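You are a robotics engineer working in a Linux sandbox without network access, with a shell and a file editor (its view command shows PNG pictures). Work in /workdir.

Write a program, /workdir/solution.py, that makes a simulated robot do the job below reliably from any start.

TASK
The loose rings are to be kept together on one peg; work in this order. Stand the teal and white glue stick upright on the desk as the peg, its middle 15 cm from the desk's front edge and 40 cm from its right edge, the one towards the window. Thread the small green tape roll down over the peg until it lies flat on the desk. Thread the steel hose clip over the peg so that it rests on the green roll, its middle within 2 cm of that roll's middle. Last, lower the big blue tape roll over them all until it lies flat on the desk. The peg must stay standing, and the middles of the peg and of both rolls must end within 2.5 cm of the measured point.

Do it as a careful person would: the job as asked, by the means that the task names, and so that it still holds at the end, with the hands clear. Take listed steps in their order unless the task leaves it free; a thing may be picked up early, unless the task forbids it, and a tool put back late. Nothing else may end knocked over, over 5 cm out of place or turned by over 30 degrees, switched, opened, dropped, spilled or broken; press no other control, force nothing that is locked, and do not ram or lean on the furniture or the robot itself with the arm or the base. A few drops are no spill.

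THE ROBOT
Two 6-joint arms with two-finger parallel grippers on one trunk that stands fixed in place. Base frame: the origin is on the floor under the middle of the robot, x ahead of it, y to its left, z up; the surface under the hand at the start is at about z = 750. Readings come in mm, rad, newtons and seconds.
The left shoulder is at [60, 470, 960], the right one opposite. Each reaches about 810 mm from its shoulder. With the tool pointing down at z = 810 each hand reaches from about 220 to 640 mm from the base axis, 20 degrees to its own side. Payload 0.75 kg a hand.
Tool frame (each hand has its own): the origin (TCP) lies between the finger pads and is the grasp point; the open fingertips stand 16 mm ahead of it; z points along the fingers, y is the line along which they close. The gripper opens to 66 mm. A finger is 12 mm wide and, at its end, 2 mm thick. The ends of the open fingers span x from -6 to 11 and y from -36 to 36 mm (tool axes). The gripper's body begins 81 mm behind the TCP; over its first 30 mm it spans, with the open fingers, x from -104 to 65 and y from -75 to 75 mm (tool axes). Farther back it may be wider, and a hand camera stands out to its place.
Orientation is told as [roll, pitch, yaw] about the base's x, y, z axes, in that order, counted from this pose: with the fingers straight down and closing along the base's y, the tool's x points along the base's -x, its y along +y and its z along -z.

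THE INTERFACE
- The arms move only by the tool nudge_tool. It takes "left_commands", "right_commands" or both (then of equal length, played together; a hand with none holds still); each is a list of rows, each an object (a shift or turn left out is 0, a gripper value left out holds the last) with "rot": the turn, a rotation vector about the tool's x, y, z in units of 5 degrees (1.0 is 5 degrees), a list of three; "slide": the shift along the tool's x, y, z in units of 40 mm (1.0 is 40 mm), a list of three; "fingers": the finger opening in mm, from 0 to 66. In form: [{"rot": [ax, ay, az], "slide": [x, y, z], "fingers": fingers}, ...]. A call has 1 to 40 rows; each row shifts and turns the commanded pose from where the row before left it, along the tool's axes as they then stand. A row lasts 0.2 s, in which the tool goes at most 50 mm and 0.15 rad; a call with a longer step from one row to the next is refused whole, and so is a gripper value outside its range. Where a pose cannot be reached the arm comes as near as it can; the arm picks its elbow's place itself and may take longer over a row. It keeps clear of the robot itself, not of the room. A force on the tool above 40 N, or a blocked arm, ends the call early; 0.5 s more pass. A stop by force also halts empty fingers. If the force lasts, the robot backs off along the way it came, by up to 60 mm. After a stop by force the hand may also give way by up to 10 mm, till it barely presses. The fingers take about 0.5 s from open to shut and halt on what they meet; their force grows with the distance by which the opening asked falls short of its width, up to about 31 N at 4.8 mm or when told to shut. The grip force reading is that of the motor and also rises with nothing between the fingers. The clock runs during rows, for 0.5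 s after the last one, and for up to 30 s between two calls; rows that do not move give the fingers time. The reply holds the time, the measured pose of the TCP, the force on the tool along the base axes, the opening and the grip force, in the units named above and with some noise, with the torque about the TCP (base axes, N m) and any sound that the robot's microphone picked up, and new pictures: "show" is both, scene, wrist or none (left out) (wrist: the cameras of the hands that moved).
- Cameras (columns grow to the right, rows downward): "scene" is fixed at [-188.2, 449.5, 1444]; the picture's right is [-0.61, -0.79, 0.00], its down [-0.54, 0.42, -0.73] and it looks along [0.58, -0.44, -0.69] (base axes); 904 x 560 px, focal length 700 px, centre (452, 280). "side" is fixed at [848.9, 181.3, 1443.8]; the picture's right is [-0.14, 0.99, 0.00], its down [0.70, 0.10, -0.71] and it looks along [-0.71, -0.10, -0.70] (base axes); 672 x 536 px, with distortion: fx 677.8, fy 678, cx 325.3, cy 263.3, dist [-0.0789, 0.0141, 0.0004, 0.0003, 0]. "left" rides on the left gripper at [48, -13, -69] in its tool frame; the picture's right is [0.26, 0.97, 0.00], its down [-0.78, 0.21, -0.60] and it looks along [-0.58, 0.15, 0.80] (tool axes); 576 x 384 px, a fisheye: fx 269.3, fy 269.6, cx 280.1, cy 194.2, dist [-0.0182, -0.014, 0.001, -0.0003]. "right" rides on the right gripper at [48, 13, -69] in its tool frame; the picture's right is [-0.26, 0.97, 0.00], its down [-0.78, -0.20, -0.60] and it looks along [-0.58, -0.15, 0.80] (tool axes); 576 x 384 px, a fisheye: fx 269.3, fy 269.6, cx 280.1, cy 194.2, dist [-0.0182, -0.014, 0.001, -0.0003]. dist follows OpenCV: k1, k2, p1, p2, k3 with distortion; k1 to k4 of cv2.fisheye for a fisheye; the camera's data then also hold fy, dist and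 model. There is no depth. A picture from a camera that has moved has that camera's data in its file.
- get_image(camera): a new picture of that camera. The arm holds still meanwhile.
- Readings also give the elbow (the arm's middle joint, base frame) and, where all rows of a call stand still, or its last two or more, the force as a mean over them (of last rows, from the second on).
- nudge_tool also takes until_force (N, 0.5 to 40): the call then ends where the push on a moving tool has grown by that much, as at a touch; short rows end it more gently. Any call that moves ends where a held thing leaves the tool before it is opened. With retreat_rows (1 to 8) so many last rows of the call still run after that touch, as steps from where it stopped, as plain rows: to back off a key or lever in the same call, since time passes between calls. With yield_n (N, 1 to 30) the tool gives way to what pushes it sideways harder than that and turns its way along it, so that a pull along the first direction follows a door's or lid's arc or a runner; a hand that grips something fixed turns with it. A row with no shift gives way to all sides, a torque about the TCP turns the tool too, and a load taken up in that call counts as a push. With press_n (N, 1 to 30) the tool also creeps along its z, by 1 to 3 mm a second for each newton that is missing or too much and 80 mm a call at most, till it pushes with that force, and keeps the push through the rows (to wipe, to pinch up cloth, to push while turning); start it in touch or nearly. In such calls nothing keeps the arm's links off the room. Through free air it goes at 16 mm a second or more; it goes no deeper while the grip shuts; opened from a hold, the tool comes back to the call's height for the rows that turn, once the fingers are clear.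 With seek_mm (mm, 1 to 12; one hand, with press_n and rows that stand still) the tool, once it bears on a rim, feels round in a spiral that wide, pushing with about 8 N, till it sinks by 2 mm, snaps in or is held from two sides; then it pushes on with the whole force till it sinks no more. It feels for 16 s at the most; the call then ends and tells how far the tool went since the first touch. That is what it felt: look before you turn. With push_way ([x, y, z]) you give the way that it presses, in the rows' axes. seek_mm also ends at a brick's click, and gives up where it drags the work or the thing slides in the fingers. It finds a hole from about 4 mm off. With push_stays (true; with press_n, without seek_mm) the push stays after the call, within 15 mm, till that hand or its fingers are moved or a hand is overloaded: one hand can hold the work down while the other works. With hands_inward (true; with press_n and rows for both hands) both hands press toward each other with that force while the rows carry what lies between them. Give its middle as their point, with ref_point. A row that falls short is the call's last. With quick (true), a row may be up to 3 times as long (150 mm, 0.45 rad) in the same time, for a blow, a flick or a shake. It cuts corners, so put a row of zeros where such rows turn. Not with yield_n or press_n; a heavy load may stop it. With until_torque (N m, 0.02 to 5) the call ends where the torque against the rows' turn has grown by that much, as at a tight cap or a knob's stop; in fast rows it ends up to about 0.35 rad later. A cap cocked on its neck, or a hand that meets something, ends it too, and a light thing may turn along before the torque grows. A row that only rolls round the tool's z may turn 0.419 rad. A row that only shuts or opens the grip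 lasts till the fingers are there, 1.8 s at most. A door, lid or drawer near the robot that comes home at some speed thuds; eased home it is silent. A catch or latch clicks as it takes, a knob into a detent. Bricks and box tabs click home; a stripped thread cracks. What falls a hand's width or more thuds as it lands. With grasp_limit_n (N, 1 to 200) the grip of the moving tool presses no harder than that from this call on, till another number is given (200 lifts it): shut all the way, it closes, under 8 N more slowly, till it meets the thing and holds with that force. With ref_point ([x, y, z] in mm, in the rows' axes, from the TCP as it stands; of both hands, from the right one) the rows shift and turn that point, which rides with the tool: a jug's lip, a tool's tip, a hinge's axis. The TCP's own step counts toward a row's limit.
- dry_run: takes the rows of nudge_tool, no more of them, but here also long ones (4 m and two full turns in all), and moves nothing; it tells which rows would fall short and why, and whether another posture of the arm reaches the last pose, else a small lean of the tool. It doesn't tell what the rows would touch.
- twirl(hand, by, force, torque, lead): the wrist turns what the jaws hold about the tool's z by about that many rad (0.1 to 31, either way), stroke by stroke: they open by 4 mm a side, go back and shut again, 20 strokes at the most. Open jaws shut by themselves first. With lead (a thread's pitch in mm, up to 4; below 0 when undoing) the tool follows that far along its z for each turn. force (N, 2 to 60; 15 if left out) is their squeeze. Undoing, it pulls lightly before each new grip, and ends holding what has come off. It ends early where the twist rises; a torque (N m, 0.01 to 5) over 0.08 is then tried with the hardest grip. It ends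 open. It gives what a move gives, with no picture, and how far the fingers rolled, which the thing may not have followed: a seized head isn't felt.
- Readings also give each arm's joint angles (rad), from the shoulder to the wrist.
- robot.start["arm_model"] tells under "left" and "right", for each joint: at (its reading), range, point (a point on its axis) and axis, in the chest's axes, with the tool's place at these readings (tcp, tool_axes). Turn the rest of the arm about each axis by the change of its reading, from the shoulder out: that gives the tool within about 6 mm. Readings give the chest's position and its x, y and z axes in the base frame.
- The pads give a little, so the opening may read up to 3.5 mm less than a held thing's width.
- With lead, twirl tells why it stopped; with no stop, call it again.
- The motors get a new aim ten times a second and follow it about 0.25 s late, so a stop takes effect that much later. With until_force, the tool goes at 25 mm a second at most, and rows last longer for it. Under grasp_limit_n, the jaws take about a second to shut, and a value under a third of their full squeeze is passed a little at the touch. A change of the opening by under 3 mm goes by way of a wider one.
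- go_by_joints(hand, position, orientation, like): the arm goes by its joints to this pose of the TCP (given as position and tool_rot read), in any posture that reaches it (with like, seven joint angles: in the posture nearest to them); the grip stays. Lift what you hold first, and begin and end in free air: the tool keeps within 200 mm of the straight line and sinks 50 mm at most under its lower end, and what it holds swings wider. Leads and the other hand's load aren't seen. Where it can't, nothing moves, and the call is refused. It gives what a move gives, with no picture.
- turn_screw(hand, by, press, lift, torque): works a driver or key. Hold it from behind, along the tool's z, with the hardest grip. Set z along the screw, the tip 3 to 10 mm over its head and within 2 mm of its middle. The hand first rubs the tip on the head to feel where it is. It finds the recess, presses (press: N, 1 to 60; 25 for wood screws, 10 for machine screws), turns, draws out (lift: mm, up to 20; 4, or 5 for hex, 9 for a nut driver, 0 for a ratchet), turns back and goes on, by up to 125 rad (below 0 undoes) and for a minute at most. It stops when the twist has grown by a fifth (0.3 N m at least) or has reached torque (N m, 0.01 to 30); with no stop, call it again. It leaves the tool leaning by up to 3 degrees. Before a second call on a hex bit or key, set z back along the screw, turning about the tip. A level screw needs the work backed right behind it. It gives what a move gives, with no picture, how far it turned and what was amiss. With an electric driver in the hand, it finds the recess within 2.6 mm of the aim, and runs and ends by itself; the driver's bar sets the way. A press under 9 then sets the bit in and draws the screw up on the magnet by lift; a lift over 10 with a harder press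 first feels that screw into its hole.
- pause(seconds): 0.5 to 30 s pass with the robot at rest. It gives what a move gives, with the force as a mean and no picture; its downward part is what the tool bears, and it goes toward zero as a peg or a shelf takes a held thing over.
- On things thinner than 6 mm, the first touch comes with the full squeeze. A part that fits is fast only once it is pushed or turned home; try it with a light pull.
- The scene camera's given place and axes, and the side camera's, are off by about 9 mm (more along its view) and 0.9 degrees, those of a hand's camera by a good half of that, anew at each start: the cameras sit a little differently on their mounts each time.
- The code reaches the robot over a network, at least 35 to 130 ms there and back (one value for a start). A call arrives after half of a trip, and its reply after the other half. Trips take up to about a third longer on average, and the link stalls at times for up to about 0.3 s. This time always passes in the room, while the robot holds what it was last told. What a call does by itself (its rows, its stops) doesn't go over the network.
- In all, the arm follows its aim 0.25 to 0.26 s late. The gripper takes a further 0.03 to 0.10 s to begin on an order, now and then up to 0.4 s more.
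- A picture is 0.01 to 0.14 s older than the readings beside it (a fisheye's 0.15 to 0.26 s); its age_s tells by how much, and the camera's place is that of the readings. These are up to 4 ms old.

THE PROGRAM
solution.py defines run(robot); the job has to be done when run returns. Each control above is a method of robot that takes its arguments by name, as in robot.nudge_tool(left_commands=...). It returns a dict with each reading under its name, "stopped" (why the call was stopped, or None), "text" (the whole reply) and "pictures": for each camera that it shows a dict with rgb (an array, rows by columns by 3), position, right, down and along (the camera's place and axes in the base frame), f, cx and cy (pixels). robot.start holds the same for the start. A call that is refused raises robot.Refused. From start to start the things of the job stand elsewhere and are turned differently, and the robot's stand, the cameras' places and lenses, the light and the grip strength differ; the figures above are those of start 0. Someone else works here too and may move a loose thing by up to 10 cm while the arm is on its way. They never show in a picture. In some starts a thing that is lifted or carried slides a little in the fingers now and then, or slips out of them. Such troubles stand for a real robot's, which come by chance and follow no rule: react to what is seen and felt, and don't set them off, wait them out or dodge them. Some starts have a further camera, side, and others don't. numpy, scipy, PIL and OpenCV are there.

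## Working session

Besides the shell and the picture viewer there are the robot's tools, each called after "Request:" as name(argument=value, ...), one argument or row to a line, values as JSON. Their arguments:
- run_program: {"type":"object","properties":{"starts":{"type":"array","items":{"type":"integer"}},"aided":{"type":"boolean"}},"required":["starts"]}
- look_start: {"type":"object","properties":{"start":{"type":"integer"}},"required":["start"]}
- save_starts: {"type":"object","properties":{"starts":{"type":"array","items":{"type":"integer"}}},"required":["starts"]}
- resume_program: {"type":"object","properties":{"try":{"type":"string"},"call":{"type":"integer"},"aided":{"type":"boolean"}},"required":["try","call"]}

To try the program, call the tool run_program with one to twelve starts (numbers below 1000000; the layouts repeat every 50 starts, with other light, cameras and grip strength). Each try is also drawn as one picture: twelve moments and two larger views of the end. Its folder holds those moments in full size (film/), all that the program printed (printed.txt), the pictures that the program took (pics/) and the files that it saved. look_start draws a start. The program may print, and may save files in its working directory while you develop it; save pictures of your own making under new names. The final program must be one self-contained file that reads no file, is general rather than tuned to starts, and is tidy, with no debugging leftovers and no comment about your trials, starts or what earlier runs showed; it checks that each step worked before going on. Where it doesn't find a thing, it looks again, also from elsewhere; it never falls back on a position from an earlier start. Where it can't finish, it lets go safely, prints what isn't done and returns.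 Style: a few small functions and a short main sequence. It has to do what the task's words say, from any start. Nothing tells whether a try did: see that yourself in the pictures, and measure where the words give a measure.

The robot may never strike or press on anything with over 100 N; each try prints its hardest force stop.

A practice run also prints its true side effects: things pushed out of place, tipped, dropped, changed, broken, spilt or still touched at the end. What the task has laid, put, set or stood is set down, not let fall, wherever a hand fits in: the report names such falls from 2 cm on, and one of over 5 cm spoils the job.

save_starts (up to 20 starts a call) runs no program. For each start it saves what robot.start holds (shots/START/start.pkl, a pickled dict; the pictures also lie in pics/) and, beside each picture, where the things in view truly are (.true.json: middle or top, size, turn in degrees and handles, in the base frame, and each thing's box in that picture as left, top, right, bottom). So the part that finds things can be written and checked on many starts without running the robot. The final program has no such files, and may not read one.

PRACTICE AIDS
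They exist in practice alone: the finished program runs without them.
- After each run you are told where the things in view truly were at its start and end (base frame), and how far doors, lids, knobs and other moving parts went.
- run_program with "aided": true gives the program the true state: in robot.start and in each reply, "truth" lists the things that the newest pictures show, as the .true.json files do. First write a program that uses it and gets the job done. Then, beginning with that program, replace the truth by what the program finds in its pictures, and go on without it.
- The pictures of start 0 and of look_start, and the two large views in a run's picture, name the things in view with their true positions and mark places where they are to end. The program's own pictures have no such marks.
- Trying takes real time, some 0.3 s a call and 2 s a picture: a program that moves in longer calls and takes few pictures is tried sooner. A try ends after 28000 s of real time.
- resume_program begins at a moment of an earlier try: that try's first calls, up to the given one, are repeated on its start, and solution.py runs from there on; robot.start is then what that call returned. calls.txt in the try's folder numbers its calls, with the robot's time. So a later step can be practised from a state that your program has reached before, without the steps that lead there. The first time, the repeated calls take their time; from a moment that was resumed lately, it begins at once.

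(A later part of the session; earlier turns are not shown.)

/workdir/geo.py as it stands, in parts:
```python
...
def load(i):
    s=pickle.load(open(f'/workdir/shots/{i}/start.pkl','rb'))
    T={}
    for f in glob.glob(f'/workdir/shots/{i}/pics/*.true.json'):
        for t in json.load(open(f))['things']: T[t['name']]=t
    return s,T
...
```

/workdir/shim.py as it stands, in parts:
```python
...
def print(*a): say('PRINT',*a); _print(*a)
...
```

```bash
cd /workdir; python3 - <<'E'
import json,glob,numpy as np
for s in (224,226,237,238,240):
    out=[]
    fs=sorted(glob.glob(f'runs/050_start{s}/pics/*.json'))
    for f in fs[-44:]:
        d=json.load(open(f)); n=f.split('/')[-1]
        out.append('%s%s(%d,%d,%d)'%(n[:3],n[4].upper(),*d['position']))
    print(s,' '.join(out)); print()
E
cat mont.py | head -20
```

```text
224 257R(394,-106,844) 260R(374,-123,959) 264L(321,220,942) 267L(353,245,947) 269L(355,246,900) 271L(353,245,872) 273L(353,245,851) 276L(353,245,829) 278L(353,246,829) 282L(291,38,944) 284L(291,38,933) 286L(290,39,916) 288L(290,37,887) 293L(290,38,866) 296L(289,39,850) 298L(290,37,837) 301L(288,34,827) 303L(287,34,827) 306L(262,65,949) 310R(258,-28,935) 314R(308,-20,947) 316R(310,-20,898) 318R(310,-19,865) 320R(309,-19,849) 325R(309,-18,827) 327R(309,-18,828) 335L(363,26,952) 340R(264,-32,937) 343R(313,-23,947) 346R(312,-23,896) 348R(311,-22,864) 350R(313,-23,848) 352R(312,-22,828) 354R(312,-22,827) 357R(451,-153,948) 360R(450,-152,932) 363R(447,-151,916) 366R(447,-151,885) 369R(448,-150,864) 372R(448,-151,849) 374R(447,-151,837) 376R(453,-153,826) 378R(453,-153,826) 381R(423,-195,945)

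226 178R(351,-98,855) 182R(348,-106,970) 186L(347,191,941) 190L(389,199,948) 192L(388,198,901) 194L(388,196,871) 196L(388,197,851) 200L(388,196,830) 203L(389,196,830) 209L(320,293,971) 213L(337,180,944) 215L(374,182,947) 217L(376,178,900) 219L(375,180,869) 221L(375,180,851) 223L(375,179,829) 225L(375,179,829) 229L(256,32,945) 231L(264,28,940) 234L(264,28,921) 237L(264,28,894) 240L(263,29,872) 245L(263,27,861) 248L(263,28,843) 252L(264,23,836) 254L(263,26,828) 258L(222,54,949) 262R(305,-87,940) 266R(292,-35,949) 268R(292,-36,899) 273R(295,-35,868) 275R(295,-37,850) 277R(296,-37,827) 279R(296,-36,827) 284R(307,-24,950) 286R(310,-23,933) 289R(310,-24,914) 291R(310,-24,888) 293R(310,-24,865) 295R(309,-23,852) 300R(309,-24,835) 302R(311,-19,827) 304R(311,-17,828) 307R(261,-33,946)

237 203R(347,-55,842) 207R(330,-77,958) 212L(366,459,951) 214L(386,437,955) 216L(384,435,907) 218L(386,435,877) 220L(384,436,859) 224L(386,435,836) 226L(386,435,837) 232L(318,340,969) 236L(366,466,954) 238L(380,438,954) 240L(382,438,907) 242L(382,439,877) 245L(381,440,857) 248L(381,439,837) 250L(381,438,836) 253L(340,140,952) 256L(337,141,942) 260L(338,141,925) 264L(337,141,897) 266L(337,139,878) 268L(338,140,862) 270L(338,141,848) 273L(342,139,838) 276L(343,139,838) 280L(326,167,957) 284R(320,-63,934) 288R(301,-17,945) 290R(301,-16,893) 293R(300,-16,864) 296R(300,-17,845) 298R(301,-16,824) 300R(302,-15,824) 305R(309,17,947) 307R(309,16,931) 309R(310,16,914) 311R(309,16,884) 313R(309,16,864) 315R(308,15,850) 320R(309,15,835) 322R(308,21,826) 324R(309,22,825) 327R(263,-1,946)

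238 234L(317,292,972) 237L(368,310,951) 239L(397,297,955) 242L(397,298,905) 244L(397,297,875) 246L(396,297,858) 249L(395,297,834) 251L(395,298,833) 255L(324,105,953) 257L(324,111,946) 260L(323,112,926) 262L(325,111,901) 264L(324,112,877) 266L(323,112,863) 268L(325,113,849) 271L(328,112,840) 273L(328,112,837) 276L(312,133,955) 281R(316,-105,933) 284R(307,-62,946) 286R(306,-59,896) 288R(306,-61,865) 290R(307,-60,847) 294R(306,-61,823) 297R(307,-61,823) 303L(271,315,962) 307L(315,132,965) 311R(309,-78,939) 313R(319,-30,944) 315R(317,-29,896) 317R(319,-30,864) 320R(318,-30,846) 322R(318,-30,823) 324R(317,-30,823) 327R(402,-153,945) 329R(402,-151,932) 331R(404,-151,914) 334R(403,-152,884) 337R(403,-150,866) 339R(402,-151,850) 343R(403,-152,835) 345R(406,-152,827) 347R(406,-151,827) 350R(376,-196,945)

240 181R(360,-101,856) 185R(355,-106,967) 190L(359,214,952) 192L(384,202,953) 194L(386,201,908) 196L(385,203,875) 198L(384,203,858) 203L(384,203,835) 205L(384,203,835) 212L(275,117,969) 215L(353,226,956) 217L(382,212,954) 219L(382,213,908) 222L(383,213,876) 224L(382,214,857) 226L(383,213,838) 228L(385,212,838) 231L(328,108,955) 235L(325,112,947) 239L(325,111,929) 241L(325,111,900) 243L(326,112,878) 245L(326,113,864) 248L(326,113,849) 251L(329,112,840) 253L(329,112,840) 257L(309,133,956) 262R(200,-12,937) 264R(267,-15,944) 268R(265,-14,896) 270R(266,-12,865) 274R(264,-14,845) 278R(265,-15,823) 280R(265,-15,823) 283R(400,-148,945) 288R(398,-148,927) 293R(399,-145,913) 298R(399,-147,885) 301R(400,-147,861) 304R(399,-147,847) 308R(399,-147,833) 312R(404,-148,822) 314R(404,-149,822) 318R(374,-191,942)

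import sys,cv2,numpy as np
def mont(files,out,cols=3,scale=0.66):
    ims=[]
    for f in files:
        im=cv2.imread(f); im=cv2.resize(im,None,fx=scale,fy=scale,interpolation=cv2.INTER_AREA if scale<1 else cv2.INTER_CUBIC)
        cv2.putText(im,'/'.join(f.split('/')[-3:]).replace('pics/',''),(3,14),0,0.45,(0,255,255),1); ims.append(im)
    h=max(i.shape[0] for i in ims); w=max(i.shape[1] for i in ims)
    rows=(len(ims)+cols-1)//cols
    M=np.zeros((rows*h,cols*w,3),np.uint8)
    for k,i in enumerate(ims): M[k//cols*h:k//cols*h+i.shape[0],k%cols*w:k%cols*w+i.shape[1]]=i
    cv2.imwrite(out,M)
if __name__=='__main__':
    mont(sys.argv[4:],sys.argv[1],int(sys.argv[2]),float(sys.argv[3]))
```

```bash
cd /workdir && python3 - <<'E'
import glob,cv2,numpy as np
fs=[sorted(glob.glob(d+'/film/*.png'))[-1] for d in sorted(glob.glob('runs/050_start*'))]
ims=[]
for f in fs:
    im=cv2.imread(f)[130:400,170:500]; cv2.putText(im,f.split('/')[1][4:],(3,14),0,.5,(0,255,255),1); ims.append(im)
cv2.imwrite('tmp/a.png',np.vstack([np.hstack(ims[:5]),np.hstack(ims[5:])]))
E
```

```text
(no output)
```

View /workdir/tmp/a.png

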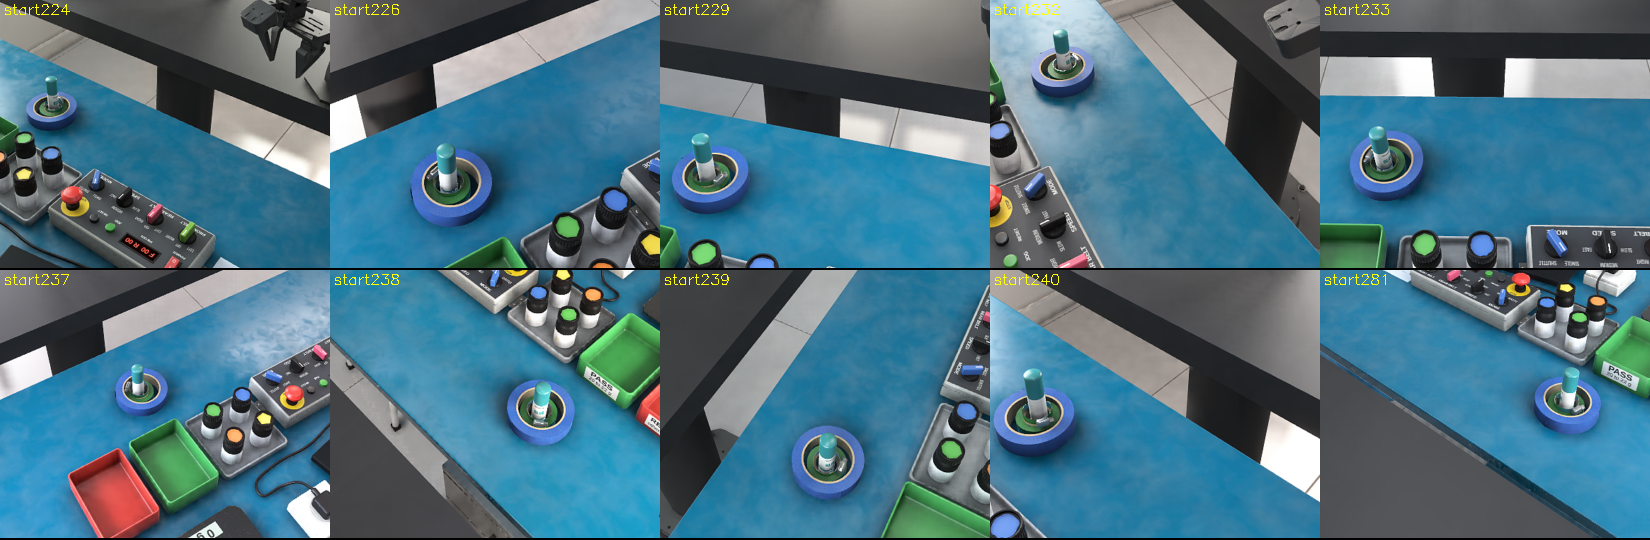

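Request:
run_program(
  starts=[241,242,243,244,245,246,247,248,249,253],
)

```text
start 241: the program ran to its end; ended at 401 s after 277 calls; force stops 0; side effects: none; picture: runs/051_start241/film.png
truly, at the start (base frame, mm): glue stick middle [457.0, 172.0, 798.0], turned 104.0 degrees; teal desk front strip top [385.0, 450.0, 750.0], turned -90.0 degrees; insulating tape middle [284.0, -23.0, 759.0], turned -172.0 degrees; hose clip middle [316.0, -145.0, 756.0], turned 70.0 degrees; masking tape middle [320.0, 372.0, 762.0], turned 67.0 degrees; blue-spot cap middle [561.0, 133.0, 821.0], turned -90.0 degrees; mode dial middle [546.0, 231.0, 802.0], turned to 0.0 degrees (shut 0.0, open 60.0); green-spot cap middle [561.0, 61.0, 821.0], turned -40.0 degrees; blue-topped cylinder middle [561.0, 133.0, 789.0], turned -90.0 degrees; speed dial middle [546.0, 296.0, 802.0], turned to 90.0 degrees (shut 0.0, open 180.0); green-topped cylinder middle [561.0, 61.0, 789.0], turned -40.0 degrees; emergency stop button middle [608.0, 229.0, 819.0], slid to 0.0 (shut 0.0, open 6.0); yellow-spot cap middle [629.0, 133.0, 821.0], turned 10.0 degrees; rear belt selector middle [546.0, 362.0, 802.0], turned to 0.0 degrees (shut -45.0, open 45.0); orange-spot cap middle [629.0, 61.0, 821.0], turned 60.0 degrees; reset button middle [609.0, 280.0, 794.0], slid to -0.0 (shut 0.0, open 3.0)
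truly, at the end (base frame, mm): glue stick middle [402.0, -15.0, 798.0], turned 53.0 degrees; teal desk front strip top [385.0, 450.0, 750.0], turned -90.0 degrees; insulating tape middle [402.0, -13.0, 759.0], turned 156.0 degrees; hose clip middle [405.0, -12.0, 775.0], turned 121.0 degrees; masking tape middle [400.0, -10.0, 762.0], turned 5.0 degrees; rear belt selector middle [546.0, 362.0, 802.0], turned to 0.0 degrees (shut -45.0, open 45.0); front belt selector middle [546.0, 428.0, 802.0], turned to 0.0 degrees (shut -45.0, open 45.0); speed dial middle [546.0, 296.0, 802.0], turned to 90.0 degrees (shut 0.0, open 180.0); mode dial middle [546.0, 231.0, 802.0], turned to 0.0 degrees (shut 0.0, open 60.0); power switch middle [609.0, 440.0, 796.0], turned to 11.0 degrees (shut -11.0, open 11.0); jog button middle [609.0, 315.0, 794.0], slid to -0.0 (shut 0.0, open 3.0); reset button middle [609.0, 280.0, 794.0], slid to -0.0 (shut 0.0, open 3.0); emergency stop button middle [608.0, 229.0, 819.0], slid to 0.0 (shut 0.0, open 6.0); speed table note middle [569.0, 529.0, 751.0]; blue-spot cap middle [561.0, 133.0, 821.0], turned -90.0 degrees; blue-topped cylinder middle [561.0, 133.0, 789.0], turned -90.0 degrees
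truly, parts that move: mode dial turns from 0 (shut) to 60 (open) degrees: 0 at the start, 0 to 0 on the way, 0 at the end; speed dial turns from 0 (shut) to 180 (open) degrees: 90 at the start, 90 to 90 on the way, 90 at the end; emergency stop button slides from 0 (shut) to 6 (open) mm: 0 at the start, 0 to 0 on the way, 0 at the end; rear belt selector turns from -45 (shut) to 45 (open) degrees: 0 at the start, 0 to 0 on the way, 0 at the end; reset button slides from 0 (shut) to 3 (open) mm: -0 at the start, -0 to -0 on the way, -0 at the end; front belt selector turns from -45 (shut) to 45 (open) degrees: 0 at the start, 0 to 0 on the way, 0 at the end; power switch turns from -11 (shut) to 11 (open) degrees: 11 at the start, 11 to 11 on the way, 11 at the end; jog button slides from 0 (shut) to 3 (open) mm: -0 at the start, -0 to -0 on the way, -0 at the end
Trying again: the green tape roll lies otherwise than planned.
The peg stands with all three rings on it.

start 242: the program ran to its end; ended at 409 s after 259 calls; force stops 0; side effects: none; picture: runs/051_start242/film.png
truly, at the start (base frame, mm): glue stick middle [523.0, -39.0, 798.0], turned -172.0 degrees; teal desk front strip top [435.0, 350.0, 750.0], turned -90.0 degrees; insulating tape middle [373.0, -111.0, 759.0], turned 54.0 degrees; hose clip middle [525.0, -298.0, 756.0], turned 28.0 degrees; masking tape middle [498.0, 208.0, 762.0], turned 23.0 degrees; blue-spot cap middle [611.0, 33.0, 821.0], turned -90.0 degrees; mode dial middle [596.0, 131.0, 802.0], turned to 0.0 degrees (shut 0.0, open 60.0); green-spot cap middle [611.0, -39.0, 821.0], turned -40.0 degrees; speed dial middle [596.0, 196.0, 802.0], turned to 90.0 degrees (shut 0.0, open 180.0); blue-topped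 cylinder middle [611.0, 33.0, 789.0], turned -90.0 degrees; green-topped cylinder middle [611.0, -39.0, 789.0], turned -40.0 degrees; emergency stop button middle [658.0, 129.0, 819.0], slid to 0.0 (shut 0.0, open 6.0); rear belt selector middle [596.0, 262.0, 802.0], turned to 0.0 degrees (shut -45.0, open 45.0); yellow-spot cap middle [679.0, 33.0, 821.0], turned 10.0 degrees; reset button middle [659.0, 180.0, 794.0], slid to -0.0 (shut 0.0, open 3.0); pass bin middle [645.0, -155.0, 775.0], turned -90.0 degrees
truly, at the end (base frame, mm): glue stick middle [451.0, -120.0, 798.0], turned -142.0 degrees; teal desk front strip top [435.0, 350.0, 750.0], turned -90.0 degrees; insulating tape middle [453.0, -119.0, 759.0], turned 74.0 degrees; hose clip middle [447.0, -122.0, 775.0], turned -67.0 degrees; masking tape middle [457.0, -115.0, 762.0], turned -59.0 degrees; front belt selector middle [596.0, 328.0, 802.0], turned to 0.0 degrees (shut -45.0, open 45.0); rear belt selector middle [596.0, 262.0, 802.0], turned to 0.0 degrees (shut -45.0, open 45.0); speed dial middle [596.0, 196.0, 802.0], turned to 90.0 degrees (shut 0.0, open 180.0); speed table note middle [619.0, 429.0, 751.0]; power switch middle [659.0, 340.0, 796.0], turned to 11.0 degrees (shut -11.0, open 11.0); reject bin middle [646.0, -285.0, 775.0], turned -90.0 degrees; mode dial middle [596.0, 131.0, 802.0], turned to 0.0 degrees (shut 0.0, open 60.0); jog button middle [659.0, 215.0, 794.0], slid to -0.0 (shut 0.0, open 3.0)
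truly, parts that move: mode dial turns from 0 (shut) to 60 (open) degrees: 0 at the start, 0 to 0 on the way, 0 at the end; speed dial turns from 0 (shut) to 180 (open) degrees: 90 at the start, 90 to 90 on the way, 90 at the end; emergency stop button slides from 0 (shut) to 6 (open) mm: 0 at the start, 0 to 0 on the way, 0 at the end; rear belt selector turns from -45 (shut) to 45 (open) degrees: 0 at the start, 0 to 0 on the way, 0 at the end; reset button slides from 0 (shut) to 3 (open) mm: -0 at the start, -0 to -0 on the way, -0 at the end; front belt selector turns from -45 (shut) to 45 (open) degrees: 0 at the start, 0 to 0 on the way, 0 at the end; jog button slides from 0 (shut) to 3 (open) mm: -0 at the start, -0 to -0 on the way, -0 at the end; power switch turns from -11 (shut) to 11 (open) degrees: 11 at the start, 11 to 11 on the way, 11 at the end
Trying again: the hose clip slipped out of the fingers.
Trying again: the hose clip lies otherwise than planned.
The peg stands with all three rings on it.

start 243: the program ran to its end; ended at 356 s after 228 calls; force stops 0; side effects: none; picture: runs/051_start243/film.png
truly, at the start (base frame, mm): glue stick middle [434.0, 108.0, 798.0], turned 128.0 degrees; teal desk front strip top [385.0, 400.0, 750.0], turned -90.0 degrees; insulating tape middle [339.0, 83.0, 759.0], turned -6.0 degrees; hose clip middle [285.0, -213.0, 756.0], turned 58.0 degrees; masking tape middle [295.0, 200.0, 762.0], turned 89.0 degrees; mode dial middle [546.0, 181.0, 802.0], turned to 0.0 degrees (shut 0.0, open 60.0); speed dial middle [546.0, 246.0, 802.0], turned to 90.0 degrees (shut 0.0, open 180.0); blue-spot cap middle [561.0, 83.0, 821.0], turned -90.0 degrees; rear belt selector middle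 [546.0, 312.0, 802.0], turned to 0.0 degrees (shut -45.0, open 45.0); emergency stop button middle [608.0, 179.0, 819.0], slid to 0.0 (shut 0.0, open 6.0); blue-topped cylinder middle [561.0, 83.0, 789.0], turned -90.0 degrees; reset button middle [609.0, 230.0, 794.0], slid to -0.0 (shut 0.0, open 3.0); green-spot cap middle [561.0, 11.0, 821.0], turned -40.0 degrees; jog button middle [609.0, 265.0, 794.0], slid to -0.0 (shut 0.0, open 3.0); front belt selector middle [546.0, 378.0, 802.0], turned to 0.0 degrees (shut -45.0, open 45.0); yellow-spot cap middle [629.0, 83.0, 821.0], turned 10.0 degrees
truly, at the end (base frame, mm): glue stick middle [404.0, -68.0, 798.0], turned 69.0 degrees; teal desk front strip top [385.0, 400.0, 750.0], turned -90.0 degrees; insulating tape middle [407.0, -65.0, 759.0], turned -95.0 degrees; hose clip middle [410.0, -66.0, 775.0], turned 102.0 degrees; masking tape middle [407.0, -59.0, 762.0], turned 28.0 degrees; front belt selector middle [546.0, 378.0, 802.0], turned to 0.0 degrees (shut -45.0, open 45.0); rear belt selector middle [546.0, 312.0, 802.0], turned to 0.0 degrees (shut -45.0, open 45.0); speed dial middle [546.0, 246.0, 802.0], turned to 90.0 degrees (shut 0.0, open 180.0); power switch middle [609.0, 390.0, 796.0], turned to 11.0 degrees (shut -11.0, open 11.0); speed table note middle [569.0, 479.0, 751.0]; mode dial middle [546.0, 181.0, 802.0], turned to 0.0 degrees (shut 0.0, open 60.0); jog button middle [609.0, 265.0, 794.0], slid to -0.0 (shut 0.0, open 3.0); reject bin middle [595.0, -235.0, 775.0], turned -90.0 degrees; reset button middle [609.0, 230.0, 794.0], slid to -0.0 (shut 0.0, open 3.0); emergency stop button middle [608.0, 179.0, 819.0], slid to 0.0 (shut 0.0, open 6.0); blue-spot cap middle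 [561.0, 83.0, 821.0], turned -90.0 degrees
truly, parts that move: mode dial turns from 0 (shut) to 60 (open) degrees: 0 at the start, 0 to 0 on the way, 0 at the end; speed dial turns from 0 (shut) to 180 (open) degrees: 90 at the start, 90 to 90 on the way, 90 at the end; rear belt selector turns from -45 (shut) to 45 (open) degrees: 0 at the start, 0 to 0 on the way, 0 at the end; emergency stop button slides from 0 (shut) to 6 (open) mm: 0 at the start, 0 to 0 on the way, 0 at the end; reset button slides from 0 (shut) to 3 (open) mm: -0 at the start, -0 to -0 on the way, -0 at the end; jog button slides from 0 (shut) to 3 (open) mm: -0 at the start, -0 to -0 on the way, -0 at the end; front belt selector turns from -45 (shut) to 45 (open) degrees: 0 at the start, 0 to 0 on the way, 0 at the end; power switch turns from -11 (shut) to 11 (open) degrees: 11 at the start, 11 to 11 on the way, 11 at the end
The peg stands with all three rings on it.

start 244: the program ran to its end; ended at 352 s after 237 calls; force stops 0; side effects: none; picture: runs/051_start244/film.png
truly, at the start (base frame, mm): glue stick middle [487.0, 41.0, 798.0], turned 155.0 degrees; teal desk front strip top [385.0, 400.0, 750.0], turned -90.0 degrees; insulating tape middle [329.0, 87.0, 759.0], turned -161.0 degrees; hose clip middle [325.0, -234.0, 756.0], turned 149.0 degrees; masking tape middle [358.0, 351.0, 762.0], turned -6.0 degrees; speed dial middle [546.0, 246.0, 802.0], turned to 90.0 degrees (shut 0.0, open 180.0); rear belt selector middle [546.0, 312.0, 802.0], turned to 0.0 degrees (shut -45.0, open 45.0); mode dial middle [546.0, 181.0, 802.0], turned to 0.0 degrees (shut 0.0, open 60.0); front belt selector middle [546.0, 378.0, 802.0], turned to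 0.0 degrees (shut -45.0, open 45.0); emergency stop button middle [608.0, 179.0, 819.0], slid to 0.0 (shut 0.0, open 6.0); jog button middle [609.0, 265.0, 794.0], slid to -0.0 (shut 0.0, open 3.0); reset button middle [609.0, 230.0, 794.0], slid to -0.0 (shut 0.0, open 3.0); green-spot cap middle [561.0, 11.0, 821.0], turned -40.0 degrees; blue-spot cap middle [561.0, 83.0, 821.0], turned -90.0 degrees; pass bin middle [595.0, -105.0, 775.0], turned -90.0 degrees; reject bin middle [595.0, -235.0, 775.0], turned -90.0 degrees
truly, at the end (base frame, mm): glue stick middle [402.0, -67.0, 798.0], turned -127.0 degrees; teal desk front strip top [385.0, 400.0, 750.0], turned -90.0 degrees; insulating tape middle [404.0, -65.0, 759.0], turned 119.0 degrees; hose clip middle [402.0, -63.0, 775.0], turned 156.0 degrees; masking tape middle [407.0, -66.0, 762.0], turned 45.0 degrees; front belt selector middle [546.0, 378.0, 802.0], turned to 0.0 degrees (shut -45.0, open 45.0); rear belt selector middle [546.0, 312.0, 802.0], turned to 0.0 degrees (shut -45.0, open 45.0); speed dial middle [546.0, 246.0, 802.0], turned to 90.0 degrees (shut 0.0, open 180.0); power switch middle [609.0, 390.0, 796.0], turned to 11.0 degrees (shut -11.0, open 11.0); mode dial middle [546.0, 181.0, 802.0], turned to 0.0 degrees (shut 0.0, open 60.0); speed table note middle [569.0, 479.0, 751.0]; jog button middle [609.0, 265.0, 794.0], slid to -0.0 (shut 0.0, open 3.0); reset button middle [609.0, 230.0, 794.0], slid to -0.0 (shut 0.0, open 3.0); reject bin middle [595.0, -235.0, 775.0], turned -90.0 degrees; emergency stop button middle [608.0, 179.0, 819.0], slid to 0.0 (shut 0.0, open 6.0); blue-spot cap middle [561.0, 83.0, 821.0], turned -90.0 degrees
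truly, parts that move: speed dial turns from 0 (shut) to 180 (open) degrees: 90 at the start, 90 to 90 on the way, 90 at the end; rear belt selector turns from -45 (shut) to 45 (open) degrees: 0 at the start, 0 to 0 on the way, 0 at the end; mode dial turns from 0 (shut) to 60 (open) degrees: 0 at the start, 0 to 0 on the way, 0 at the end; front belt selector turns from -45 (shut) to 45 (open) degrees: 0 at the start, 0 to 0 on the way, 0 at the end; emergency stop button slides from 0 (shut) to 6 (open) mm: 0 at the start, 0 to 0 on the way, 0 at the end; jog button slides from 0 (shut) to 3 (open) mm: -0 at the start, -0 to -0 on the way, -0 at the end; reset button slides from 0 (shut) to 3 (open) mm: -0 at the start, -0 to -0 on the way, -0 at the end; power switch turns from -11 (shut) to 11 (open) degrees: 11 at the start, 11 to 11 on the way, 11 at the end
Trying again: the glue stick lies otherwise than planned.
Trying again: the blue tape roll lies otherwise than planned.
The peg stands with all three rings on it.

start 245: the program ran to its end; ended at 498 s after 290 calls; force stops 0; side effects: none; picture: runs/051_start245/film.png
truly, at the start (base frame, mm): glue stick middle [464.0, 22.0, 798.0], turned -74.0 degrees; teal desk front strip top [385.0, 350.0, 750.0], turned -90.0 degrees; insulating tape middle [305.0, 57.0, 759.0], turned -109.0 degrees; hose clip middle [410.0, -302.0, 756.0], turned -128.0 degrees; masking tape middle [340.0, 288.0, 762.0], turned -127.0 degrees; mode dial middle [546.0, 131.0, 802.0], turned to 0.0 degrees (shut 0.0, open 60.0); green-spot cap middle [561.0, -39.0, 821.0], turned -40.0 degrees; blue-spot cap middle [561.0, 33.0, 821.0], turned -90.0 degrees; speed dial middle [546.0, 196.0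, 802.0], turned to 90.0 degrees (shut 0.0, open 180.0); pass bin middle [595.0, -155.0, 775.0], turned -90.0 degrees; reject bin middle [595.0, -285.0, 775.0], turned -90.0 degrees; green-topped cylinder middle [561.0, -39.0, 789.0], turned -40.0 degrees; blue-topped cylinder middle [561.0, 33.0, 789.0], turned -90.0 degrees; emergency stop button middle [608.0, 129.0, 819.0], slid to 0.0 (shut 0.0, open 6.0); rear belt selector middle [546.0, 262.0, 802.0], turned to 0.0 degrees (shut -45.0, open 45.0); orange-spot cap middle [629.0, -39.0, 821.0], turned 60.0 degrees
truly, at the end (base frame, mm): glue stick middle [404.0, -119.0, 798.0], turned -35.0 degrees; teal desk front strip top [385.0, 350.0, 750.0], turned -90.0 degrees; insulating tape middle [408.0, -116.0, 759.0], turned 171.0 degrees; hose clip middle [401.0, -119.0, 775.0], turned -84.0 degrees; masking tape middle [410.0, -110.0, 762.0], turned 112.0 degrees; front belt selector middle [546.0, 328.0, 802.0], turned to 0.0 degrees (shut -45.0, open 45.0); rear belt selector middle [546.0, 262.0, 802.0], turned to 0.0 degrees (shut -45.0, open 45.0); speed table note middle [569.0, 429.0, 751.0]; speed dial middle [546.0, 196.0, 802.0], turned to 90.0 degrees (shut 0.0, open 180.0); power switch middle [609.0, 340.0, 796.0], turned to 11.0 degrees (shut -11.0, open 11.0); reject bin middle [595.0, -285.0, 775.0], turned -90.0 degrees; mode dial middle [546.0, 131.0, 802.0], turned to 0.0 degrees (shut 0.0, open 60.0); jog button middle [609.0, 215.0, 794.0], slid to -0.0 (shut 0.0, open 3.0); front drive wheel middle [641.0, 534.0, 801.0], turned to 0.0 degrees (shut 0.0, open 360.0); reset button middle [609.0, 180.0, 794.0], slid to -0.0 (shut 0.0, open 3.0); sensor lead middle [634.0, 522.0, 759.0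]
truly, parts that move: mode dial turns from 0 (shut) to 60 (open) degrees: 0 at the start, 0 to 0 on the way, 0 at the end; speed dial turns from 0 (shut) to 180 (open) degrees: 90 at the start, 90 to 90 on the way, 90 at the end; emergency stop button slides from 0 (shut) to 6 (open) mm: 0 at the start, 0 to 0 on the way, 0 at the end; rear belt selector turns from -45 (shut) to 45 (open) degrees: 0 at the start, 0 to 0 on the way, 0 at the end; reset button slides from 0 (shut) to 3 (open) mm: -0 at the start, -0 to -0 on the way, -0 at the end; jog button slides from 0 (shut) to 3 (open) mm: -0 at the start, -0 to -0 on the way, -0 at the end; front belt selector turns from -45 (shut) to 45 (open) degrees: 0 at the start, 0 to 0 on the way, 0 at the end; power switch turns from -11 (shut) to 11 (open) degrees: 11 at the start, 11 to 11 on the way, 11 at the end
The peg stands with all three rings on it.

start 246: the program ran to its end; ended at 525 s after 326 calls; force stops 0; side effects: none; picture: runs/051_start246/film.png
truly, at the start (base frame, mm): glue stick middle [474.0, 162.0, 798.0], turned -10.0 degrees; teal desk front strip top [385.0, 350.0, 750.0], turned -90.0 degrees; insulating tape middle [427.0, -49.0, 759.0], turned -132.0 degrees; hose clip middle [446.0, -261.0, 756.0], turned -169.0 degrees; masking tape middle [361.0, 151.0, 762.0], turned -9.0 degrees; mode dial middle [546.0, 131.0, 802.0], turned to 0.0 degrees (shut 0.0, open 60.0); speed dial middle [546.0, 196.0, 802.0], turned to 90.0 degrees (shut 0.0, open 180.0); blue-spot cap middle [561.0, 33.0, 821.0], turned -90.0 degrees; reject bin middle [595.0, -285.0, 775.0], turned -90.0 degrees; rear belt selector middle [546.0, 262.0, 802.0], turned to 0.0 degrees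 (shut -45.0, open 45.0); green-spot cap middle [561.0, -39.0, 821.0], turned -40.0 degrees; pass bin middle [595.0, -155.0, 775.0], turned -90.0 degrees; emergency stop button middle [608.0, 129.0, 819.0], slid to 0.0 (shut 0.0, open 6.0); blue-topped cylinder middle [561.0, 33.0, 789.0], turned -90.0 degrees; green-topped cylinder middle [561.0, -39.0, 789.0], turned -40.0 degrees; front belt selector middle [546.0, 328.0, 802.0], turned to 0.0 degrees (shut -45.0, open 45.0)
truly, at the end (base frame, mm): glue stick middle [402.0, -116.0, 798.0], turned -72.0 degrees; teal desk front strip top [385.0, 350.0, 750.0], turned -90.0 degrees; insulating tape middle [405.0, -116.0, 759.0], turned -116.0 degrees; hose clip middle [400.0, -116.0, 775.0], turned -85.0 degrees; masking tape middle [406.0, -112.0, 762.0], turned -83.0 degrees; front belt selector middle [546.0, 328.0, 802.0], turned to 0.0 degrees (shut -45.0, open 45.0); rear belt selector middle [546.0, 262.0, 802.0], turned to 0.0 degrees (shut -45.0, open 45.0); speed dial middle [546.0, 196.0, 802.0], turned to 90.0 degrees (shut 0.0, open 180.0); speed table note middle [569.0, 429.0, 751.0]; power switch middle [609.0, 340.0, 796.0], turned to 11.0 degrees (shut -11.0, open 11.0); reject bin middle [595.0, -285.0, 775.0], turned -90.0 degrees; mode dial middle [546.0, 131.0, 802.0], turned to 0.0 degrees (shut 0.0, open 60.0); jog button middle [609.0, 215.0, 794.0], slid to -0.0 (shut 0.0, open 3.0); reset button middle [609.0, 180.0, 794.0], slid to -0.0 (shut 0.0, open 3.0); pass bin middle [595.0, -155.0, 775.0], turned -90.0 degrees; emergency stop button middle [608.0, 129.0, 819.0], slid to 0.0 (shut 0.0, open 6.0)
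truly, parts that move: mode dial turns from 0 (shut) to 60 (open) degrees: 0 at the start, 0 to 0 on the way, 0 at the end; speed dial turns from 0 (shut) to 180 (open) degrees: 90 at the start, 90 to 90 on the way, 90 at the end; rear belt selector turns from -45 (shut) to 45 (open) degrees: 0 at the start, 0 to 0 on the way, 0 at the end; emergency stop button slides from 0 (shut) to 6 (open) mm: 0 at the start, 0 to 0 on the way, 0 at the end; front belt selector turns from -45 (shut) to 45 (open) degrees: 0 at the start, 0 to 0 on the way, 0 at the end; reset button slides from 0 (shut) to 3 (open) mm: -0 at the start, -0 to -0 on the way, -0 at the end; jog button slides from 0 (shut) to 3 (open) mm: -0 at the start, -0 to -0 on the way, -0 at the end; power switch turns from -11 (shut) to 11 (open) degrees: 11 at the start, 11 to 11 on the way, 11 at the end
Trying again: the stack looks different from close by.
Trying again: the blue tape roll slipped out of the fingers.
The peg stands with all three rings on it.

start 247: the program ran to its end; ended at 332 s after 231 calls; force stops 0; side effects: none; picture: runs/051_start247/film.png
truly, at the start (base frame, mm): glue stick middle [510.0, -4.0, 798.0], turned -167.0 degrees; teal desk front strip top [435.0, 400.0, 750.0], turned -90.0 degrees; insulating tape middle [392.0, 40.0, 759.0], turned -58.0 degrees; hose clip middle [360.0, -221.0, 756.0], turned 80.0 degrees; masking tape middle [485.0, 301.0, 762.0], turned -170.0 degrees; green-spot cap middle [611.0, 11.0, 821.0], turned -40.0 degrees; green-topped cylinder middle [611.0, 11.0, 789.0], turned -40.0 degrees; mode dial middle [596.0, 181.0, 802.0], turned to 0.0 degrees (shut 0.0, open 60.0); blue-spot cap middle [611.0, 83.0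, 821.0], turned -90.0 degrees; speed dial middle [596.0, 246.0, 802.0], turned to 90.0 degrees (shut 0.0, open 180.0); pass bin middle [645.0, -105.0, 775.0], turned -90.0 degrees; blue-topped cylinder middle [611.0, 83.0, 789.0], turned -90.0 degrees; reject bin middle [645.0, -235.0, 775.0], turned -90.0 degrees; rear belt selector middle [596.0, 312.0, 802.0], turned to 0.0 degrees (shut -45.0, open 45.0); orange-spot cap middle [679.0, 11.0, 821.0], turned 60.0 degrees; emergency stop button middle [658.0, 179.0, 819.0], slid to 0.0 (shut 0.0, open 6.0)
truly, at the end (base frame, mm): glue stick middle [452.0, -67.0, 798.0], turned -157.0 degrees; teal desk front strip top [435.0, 400.0, 750.0], turned -90.0 degrees; insulating tape middle [453.0, -68.0, 759.0], turned -57.0 degrees; hose clip middle [457.0, -70.0, 775.0], turned 88.0 degrees; masking tape middle [453.0, -63.0, 762.0], turned 109.0 degrees; front belt selector middle [596.0, 378.0, 802.0], turned to 0.0 degrees (shut -45.0, open 45.0); rear belt selector middle [596.0, 312.0, 802.0], turned to 0.0 degrees (shut -45.0, open 45.0); speed dial middle [596.0, 246.0, 802.0], turned to 90.0 degrees (shut 0.0, open 180.0); mode dial middle [596.0, 181.0, 802.0], turned to 0.0 degrees (shut 0.0, open 60.0); power switch middle [659.0, 390.0, 796.0], turned to 11.0 degrees (shut -11.0, open 11.0); speed table note middle [619.0, 479.0, 751.0]; jog button middle [659.0, 265.0, 794.0], slid to -0.0 (shut 0.0, open 3.0); reject bin middle [645.0, -235.0, 775.0], turned -90.0 degrees; reset button middle [659.0, 230.0, 794.0], slid to -0.0 (shut 0.0, open 3.0); emergency stop button middle [658.0, 179.0, 819.0], slid to 0.0 (shut 0.0, open 6.0)
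truly, parts that move: mode dial turns from 0 (shut) to 60 (open) degrees: 0 at the start, 0 to 0 on the way, 0 at the end; speed dial turns from 0 (shut) to 180 (open) degrees: 90 at the start, 90 to 90 on the way, 90 at the end; rear belt selector turns from -45 (shut) to 45 (open) degrees: 0 at the start, 0 to 0 on the way, 0 at the end; emergency stop button slides from 0 (shut) to 6 (open) mm: 0 at the start, 0 to 0 on the way, 0 at the end; reset button slides from 0 (shut) to 3 (open) mm: -0 at the start, -0 to -0 on the way, -0 at the end; front belt selector turns from -45 (shut) to 45 (open) degrees: 0 at the start, 0 to 0 on the way, 0 at the end; jog button slides from 0 (shut) to 3 (open) mm: -0 at the start, -0 to -0 on the way, -0 at the end; power switch turns from -11 (shut) to 11 (open) degrees: 11 at the start, 11 to 11 on the way, 11 at the end
The peg stands with all three rings on it.

start 248: the program ran to its end; ended at 520 s after 319 calls; force stops 0; side effects: none; picture: runs/051_start248/film.png
truly, at the start (base frame, mm): glue stick middle [466.0, 238.0, 798.0], turned 151.0 degrees; teal desk front strip top [385.0, 450.0, 750.0], turned -90.0 degrees; insulating tape middle [295.0, 3.0, 759.0], turned -30.0 degrees; hose clip middle [308.0, -97.0, 756.0], turned -89.0 degrees; masking tape middle [352.0, 262.0, 762.0], turned -102.0 degrees; mode dial middle [546.0, 231.0, 802.0], turned to 0.0 degrees (shut 0.0, open 60.0); speed dial middle [546.0, 296.0, 802.0], turned to 90.0 degrees (shut 0.0, open 180.0); rear belt selector middle [546.0, 362.0, 802.0], turned to 0.0 degrees (shut -45.0, open 45.0); blue-spot cap middle [561.0, 133.0, 821.0], turned -90.0 degrees; emergency stop button middle [608.0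, 229.0, 819.0], slid to 0.0 (shut 0.0, open 6.0); green-spot cap middle [561.0, 61.0, 821.0], turned -40.0 degrees; blue-topped cylinder middle [561.0, 133.0, 789.0], turned -90.0 degrees; front belt selector middle [546.0, 428.0, 802.0], turned to 0.0 degrees (shut -45.0, open 45.0); reset button middle [609.0, 280.0, 794.0], slid to -0.0 (shut 0.0, open 3.0); jog button middle [609.0, 315.0, 794.0], slid to -0.0 (shut 0.0, open 3.0); pass bin middle [595.0, -55.0, 775.0], turned -90.0 degrees
truly, at the end (base frame, mm): glue stick middle [402.0, -19.0, 798.0], turned 79.0 degrees; teal desk front strip top [385.0, 450.0, 750.0], turned -90.0 degrees; insulating tape middle [403.0, -19.0, 759.0], turned -110.0 degrees; hose clip middle [399.0, -21.0, 775.0], turned -73.0 degrees; masking tape middle [404.0, -13.0, 762.0], turned 162.0 degrees; rear belt selector middle [546.0, 362.0, 802.0], turned to 0.0 degrees (shut -45.0, open 45.0); front belt selector middle [546.0, 428.0, 802.0], turned to 0.0 degrees (shut -45.0, open 45.0); speed dial middle [546.0, 296.0, 802.0], turned to 90.0 degrees (shut 0.0, open 180.0); mode dial middle [546.0, 231.0, 802.0], turned to 0.0 degrees (shut 0.0, open 60.0); power switch middle [609.0, 440.0, 796.0], turned to 11.0 degrees (shut -11.0, open 11.0); jog button middle [609.0, 315.0, 794.0], slid to -0.0 (shut 0.0, open 3.0); reset button middle [609.0, 280.0, 794.0], slid to -0.0 (shut 0.0, open 3.0); emergency stop button middle [608.0, 229.0, 819.0], slid to 0.0 (shut 0.0, open 6.0); speed table note middle [569.0, 529.0, 751.0]; blue-spot cap middle [561.0, 133.0, 821.0], turned -90.0 degrees; reject bin middle [595.0, -185.0, 775.0], turned -90.0 degrees
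truly, parts that move: mode dial turns from 0 (shut) to 60 (open) degrees: 0 at the start, 0 to 0 on the way, 0 at the end; speed dial turns from 0 (shut) to 180 (open) degrees: 90 at the start, 90 to 90 on the way, 90 at the end; rear belt selector turns from -45 (shut) to 45 (open) degrees: 0 at the start, 0 to 0 on the way, 0 at the end; emergency stop button slides from 0 (shut) to 6 (open) mm: 0 at the start, 0 to 0 on the way, 0 at the end; front belt selector turns from -45 (shut) to 45 (open) degrees: 0 at the start, 0 to 0 on the way, 0 at the end; reset button slides from 0 (shut) to 3 (open) mm: -0 at the start, -0 to -0 on the way, -0 at the end; jog button slides from 0 (shut) to 3 (open) mm: -0 at the start, -0 to -0 on the way, -0 at the end; power switch turns from -11 (shut) to 11 (open) degrees: 11 at the start, 11 to 11 on the way, 11 at the end
Trying again: the hose clip slipped out of the fingers.
Trying again: the hose clip lies otherwise than planned.
Trying again: the hose clip slipped out of the fingers.
The peg stands with all three rings on it.

start 249: the program ran to its end; ended at 369 s after 239 calls; force stops 0; side effects: none; picture: runs/051_start249/film.png
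truly, at the start (base frame, mm): glue stick middle [487.0, 54.0, 798.0], turned -138.0 degrees; teal desk front strip top [385.0, 400.0, 750.0], turned -90.0 degrees; insulating tape middle [303.0, 85.0, 759.0], turned 15.0 degrees; hose clip middle [451.0, -211.0, 756.0], turned -161.0 degrees; masking tape middle [443.0, 254.0, 762.0], turned -41.0 degrees; mode dial middle [546.0, 181.0, 802.0], turned to 0.0 degrees (shut 0.0, open 60.0); speed dial middle [546.0, 246.0, 802.0], turned to 90.0 degrees (shut 0.0, open 180.0); green-spot cap middle [561.0, 11.0, 821.0], turned -40.0 degrees; rear belt selector middle [546.0, 312.0, 802.0], turned to 0.0 degrees (shut -45.0, open 45.0); blue-spot cap middle [561.0, 83.0, 821.0], turned -90.0 degrees; pass bin middle [595.0, -105.0, 775.0], turned -90.0 degrees; emergency stop button middle [608.0, 179.0, 819.0], slid to 0.0 (shut 0.0, open 6.0); green-topped cylinder middle [561.0, 11.0, 789.0], turned -40.0 degrees; reject bin middle [595.0, -235.0, 775.0], turned -90.0 degrees; blue-topped cylinder middle [561.0, 83.0, 789.0], turned -90.0 degrees; reset button middle [609.0, 230.0, 794.0], slid to -0.0 (shut 0.0, open 3.0)
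truly, at the end (base frame, mm): glue stick middle [404.0, -70.0, 798.0], turned -167.0 degrees; teal desk front strip top [385.0, 400.0, 750.0], turned -90.0 degrees; insulating tape middle [404.0, -70.0, 759.0], turned -34.0 degrees; hose clip middle [399.0, -71.0, 775.0], turned -72.0 degrees; masking tape middle [407.0, -70.0, 762.0], turned -33.0 degrees; front belt selector middle [546.0, 378.0, 802.0], turned to 0.0 degrees (shut -45.0, open 45.0); rear belt selector middle [546.0, 312.0, 802.0], turned to 0.0 degrees (shut -45.0, open 45.0); speed dial middle [546.0, 246.0, 802.0], turned to 90.0 degrees (shut 0.0, open 180.0); power switch middle [609.0, 390.0, 796.0], turned to 11.0 degrees (shut -11.0, open 11.0); mode dial middle [546.0, 181.0, 802.0], turned to 0.0 degrees (shut 0.0, open 60.0); speed table note middle [569.0, 479.0, 751.0]; jog button middle [609.0, 265.0, 794.0], slid to -0.0 (shut 0.0, open 3.0); reset button middle [609.0, 230.0, 794.0], slid to -0.0 (shut 0.0, open 3.0); reject bin middle [595.0, -235.0, 775.0], turned -90.0 degrees; emergency stop button middle [608.0, 179.0, 819.0], slid to 0.0 (shut 0.0, open 6.0); blue-spot cap middle [561.0, 83.0, 821.0], turned -90.0 degrees
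truly, parts that move: mode dial turns from 0 (shut) to 60 (open) degrees: 0 at the start, 0 to 0 on the way, 0 at the end; speed dial turns from 0 (shut) to 180 (open) degrees: 90 at the start, 90 to 90 on the way, 90 at the end; rear belt selector turns from -45 (shut) to 45 (open) degrees: 0 at the start, 0 to 0 on the way, 0 at the end; emergency stop button slides from 0 (shut) to 6 (open) mm: 0 at the start, 0 to 0 on the way, 0 at the end; reset button slides from 0 (shut) to 3 (open) mm: -0 at the start, -0 to -0 on the way, -0 at the end; front belt selector turns from -45 (shut) to 45 (open) degrees: 0 at the start, 0 to 0 on the way, 0 at the end; jog button slides from 0 (shut) to 3 (open) mm: -0 at the start, -0 to -0 on the way, -0 at the end; power switch turns from -11 (shut) to 11 (open) degrees: 11 at the start, 11 to 11 on the way, 11 at the end
The peg stands with all three rings on it.

start 253: the program ran to its end; ended at 710 s after 452 calls; force stops 0; side effects: hose clip tipped; picture: runs/051_start253/film.png
truly, at the start (base frame, mm): glue stick middle [461.0, 10.0, 798.0], turned 114.0 degrees; teal desk front strip top [385.0, 400.0, 750.0], turned -90.0 degrees; insulating tape middle [452.0, 128.0, 759.0], turned -140.0 degrees; hose clip middle [452.0, -196.0, 756.0], turned 102.0 degrees; masking tape middle [380.0, 349.0, 762.0], turned -172.0 degrees; mode dial middle [546.0, 181.0, 802.0], turned to 0.0 degrees (shut 0.0, open 60.0); speed dial middle [546.0, 246.0, 802.0], turned to 90.0 degrees (shut 0.0, open 180.0); blue-spot cap middle [561.0, 83.0, 821.0], turned -90.0 degrees; rear belt selector middle [546.0, 312.0, 802.0], turned to 0.0 degrees (shut -45.0, open 45.0); emergency stop button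 middle [608.0, 179.0, 819.0], slid to 0.0 (shut 0.0, open 6.0); blue-topped cylinder middle [561.0, 83.0, 789.0], turned -90.0 degrees; green-spot cap middle [561.0, 11.0, 821.0], turned -40.0 degrees; reset button middle [609.0, 230.0, 794.0], slid to -0.0 (shut 0.0, open 3.0); jog button middle [609.0, 265.0, 794.0], slid to -0.0 (shut 0.0, open 3.0); front belt selector middle [546.0, 378.0, 802.0], turned to 0.0 degrees (shut -45.0, open 45.0); yellow-spot cap middle [629.0, 83.0, 821.0], turned 10.0 degrees
truly, at the end (base frame, mm): glue stick middle [403.0, -68.0, 798.0], turned 105.0 degrees; teal desk front strip top [385.0, 400.0, 750.0], turned -90.0 degrees; insulating tape middle [404.0, -65.0, 759.0], turned 158.0 degrees; hose clip middle [401.0, -69.0, 774.0], turned 146.0 degrees; masking tape middle [409.0, -64.0, 762.0], turned -113.0 degrees; front belt selector middle [546.0, 378.0, 802.0], turned to 0.0 degrees (shut -45.0, open 45.0); rear belt selector middle [546.0, 312.0, 802.0], turned to 0.0 degrees (shut -45.0, open 45.0); speed dial middle [546.0, 246.0, 802.0], turned to 90.0 degrees (shut 0.0, open 180.0); power switch middle [609.0, 390.0, 796.0], turned to 11.0 degrees (shut -11.0, open 11.0); mode dial middle [546.0, 181.0, 802.0], turned to 0.0 degrees (shut 0.0, open 60.0); speed table note middle [569.0, 479.0, 751.0]; jog button middle [609.0, 265.0, 794.0], slid to -0.0 (shut 0.0, open 3.0); reject bin middle [595.0, -235.0, 775.0], turned -90.0 degrees; reset button middle [609.0, 230.0, 794.0], slid to -0.0 (shut 0.0, open 3.0); emergency stop button middle [608.0, 179.0, 819.0], slid to 0.0 (shut 0.0, open 6.0); blue-spot cap middle [561.0, 83.0, 821.0], turned -90.0 degrees
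truly, parts that move: mode dial turns from 0 (shut) to 60 (open) degrees: 0 at the start, 0 to 0 on the way, 0 at the end; speed dial turns from 0 (shut) to 180 (open) degrees: 90 at the start, 90 to 90 on the way, 90 at the end; rear belt selector turns from -45 (shut) to 45 (open) degrees: 0 at the start, 0 to 0 on the way, 0 at the end; emergency stop button slides from 0 (shut) to 6 (open) mm: 0 at the start, 0 to 0 on the way, 0 at the end; reset button slides from 0 (shut) to 3 (open) mm: -0 at the start, -0 to -0 on the way, -0 at the end; jog button slides from 0 (shut) to 3 (open) mm: -0 at the start, -0 to -0 on the way, -0 at the end; front belt selector turns from -45 (shut) to 45 (open) degrees: 0 at the start, 0 to 0 on the way, 0 at the end; power switch turns from -11 (shut) to 11 (open) degrees: 11 at the start, 11 to 11 on the way, 11 at the end
Trying again: the green tape roll slipped out of the fingers.
Trying again: the green tape roll slipped out of the fingers.
Trying again: the hose clip slipped out of the fingers.
Trying again: the blue tape roll slipped out of the fingers.
Trying again: the blue tape roll does not come to rest.
The peg stands with all three rings on it.
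```

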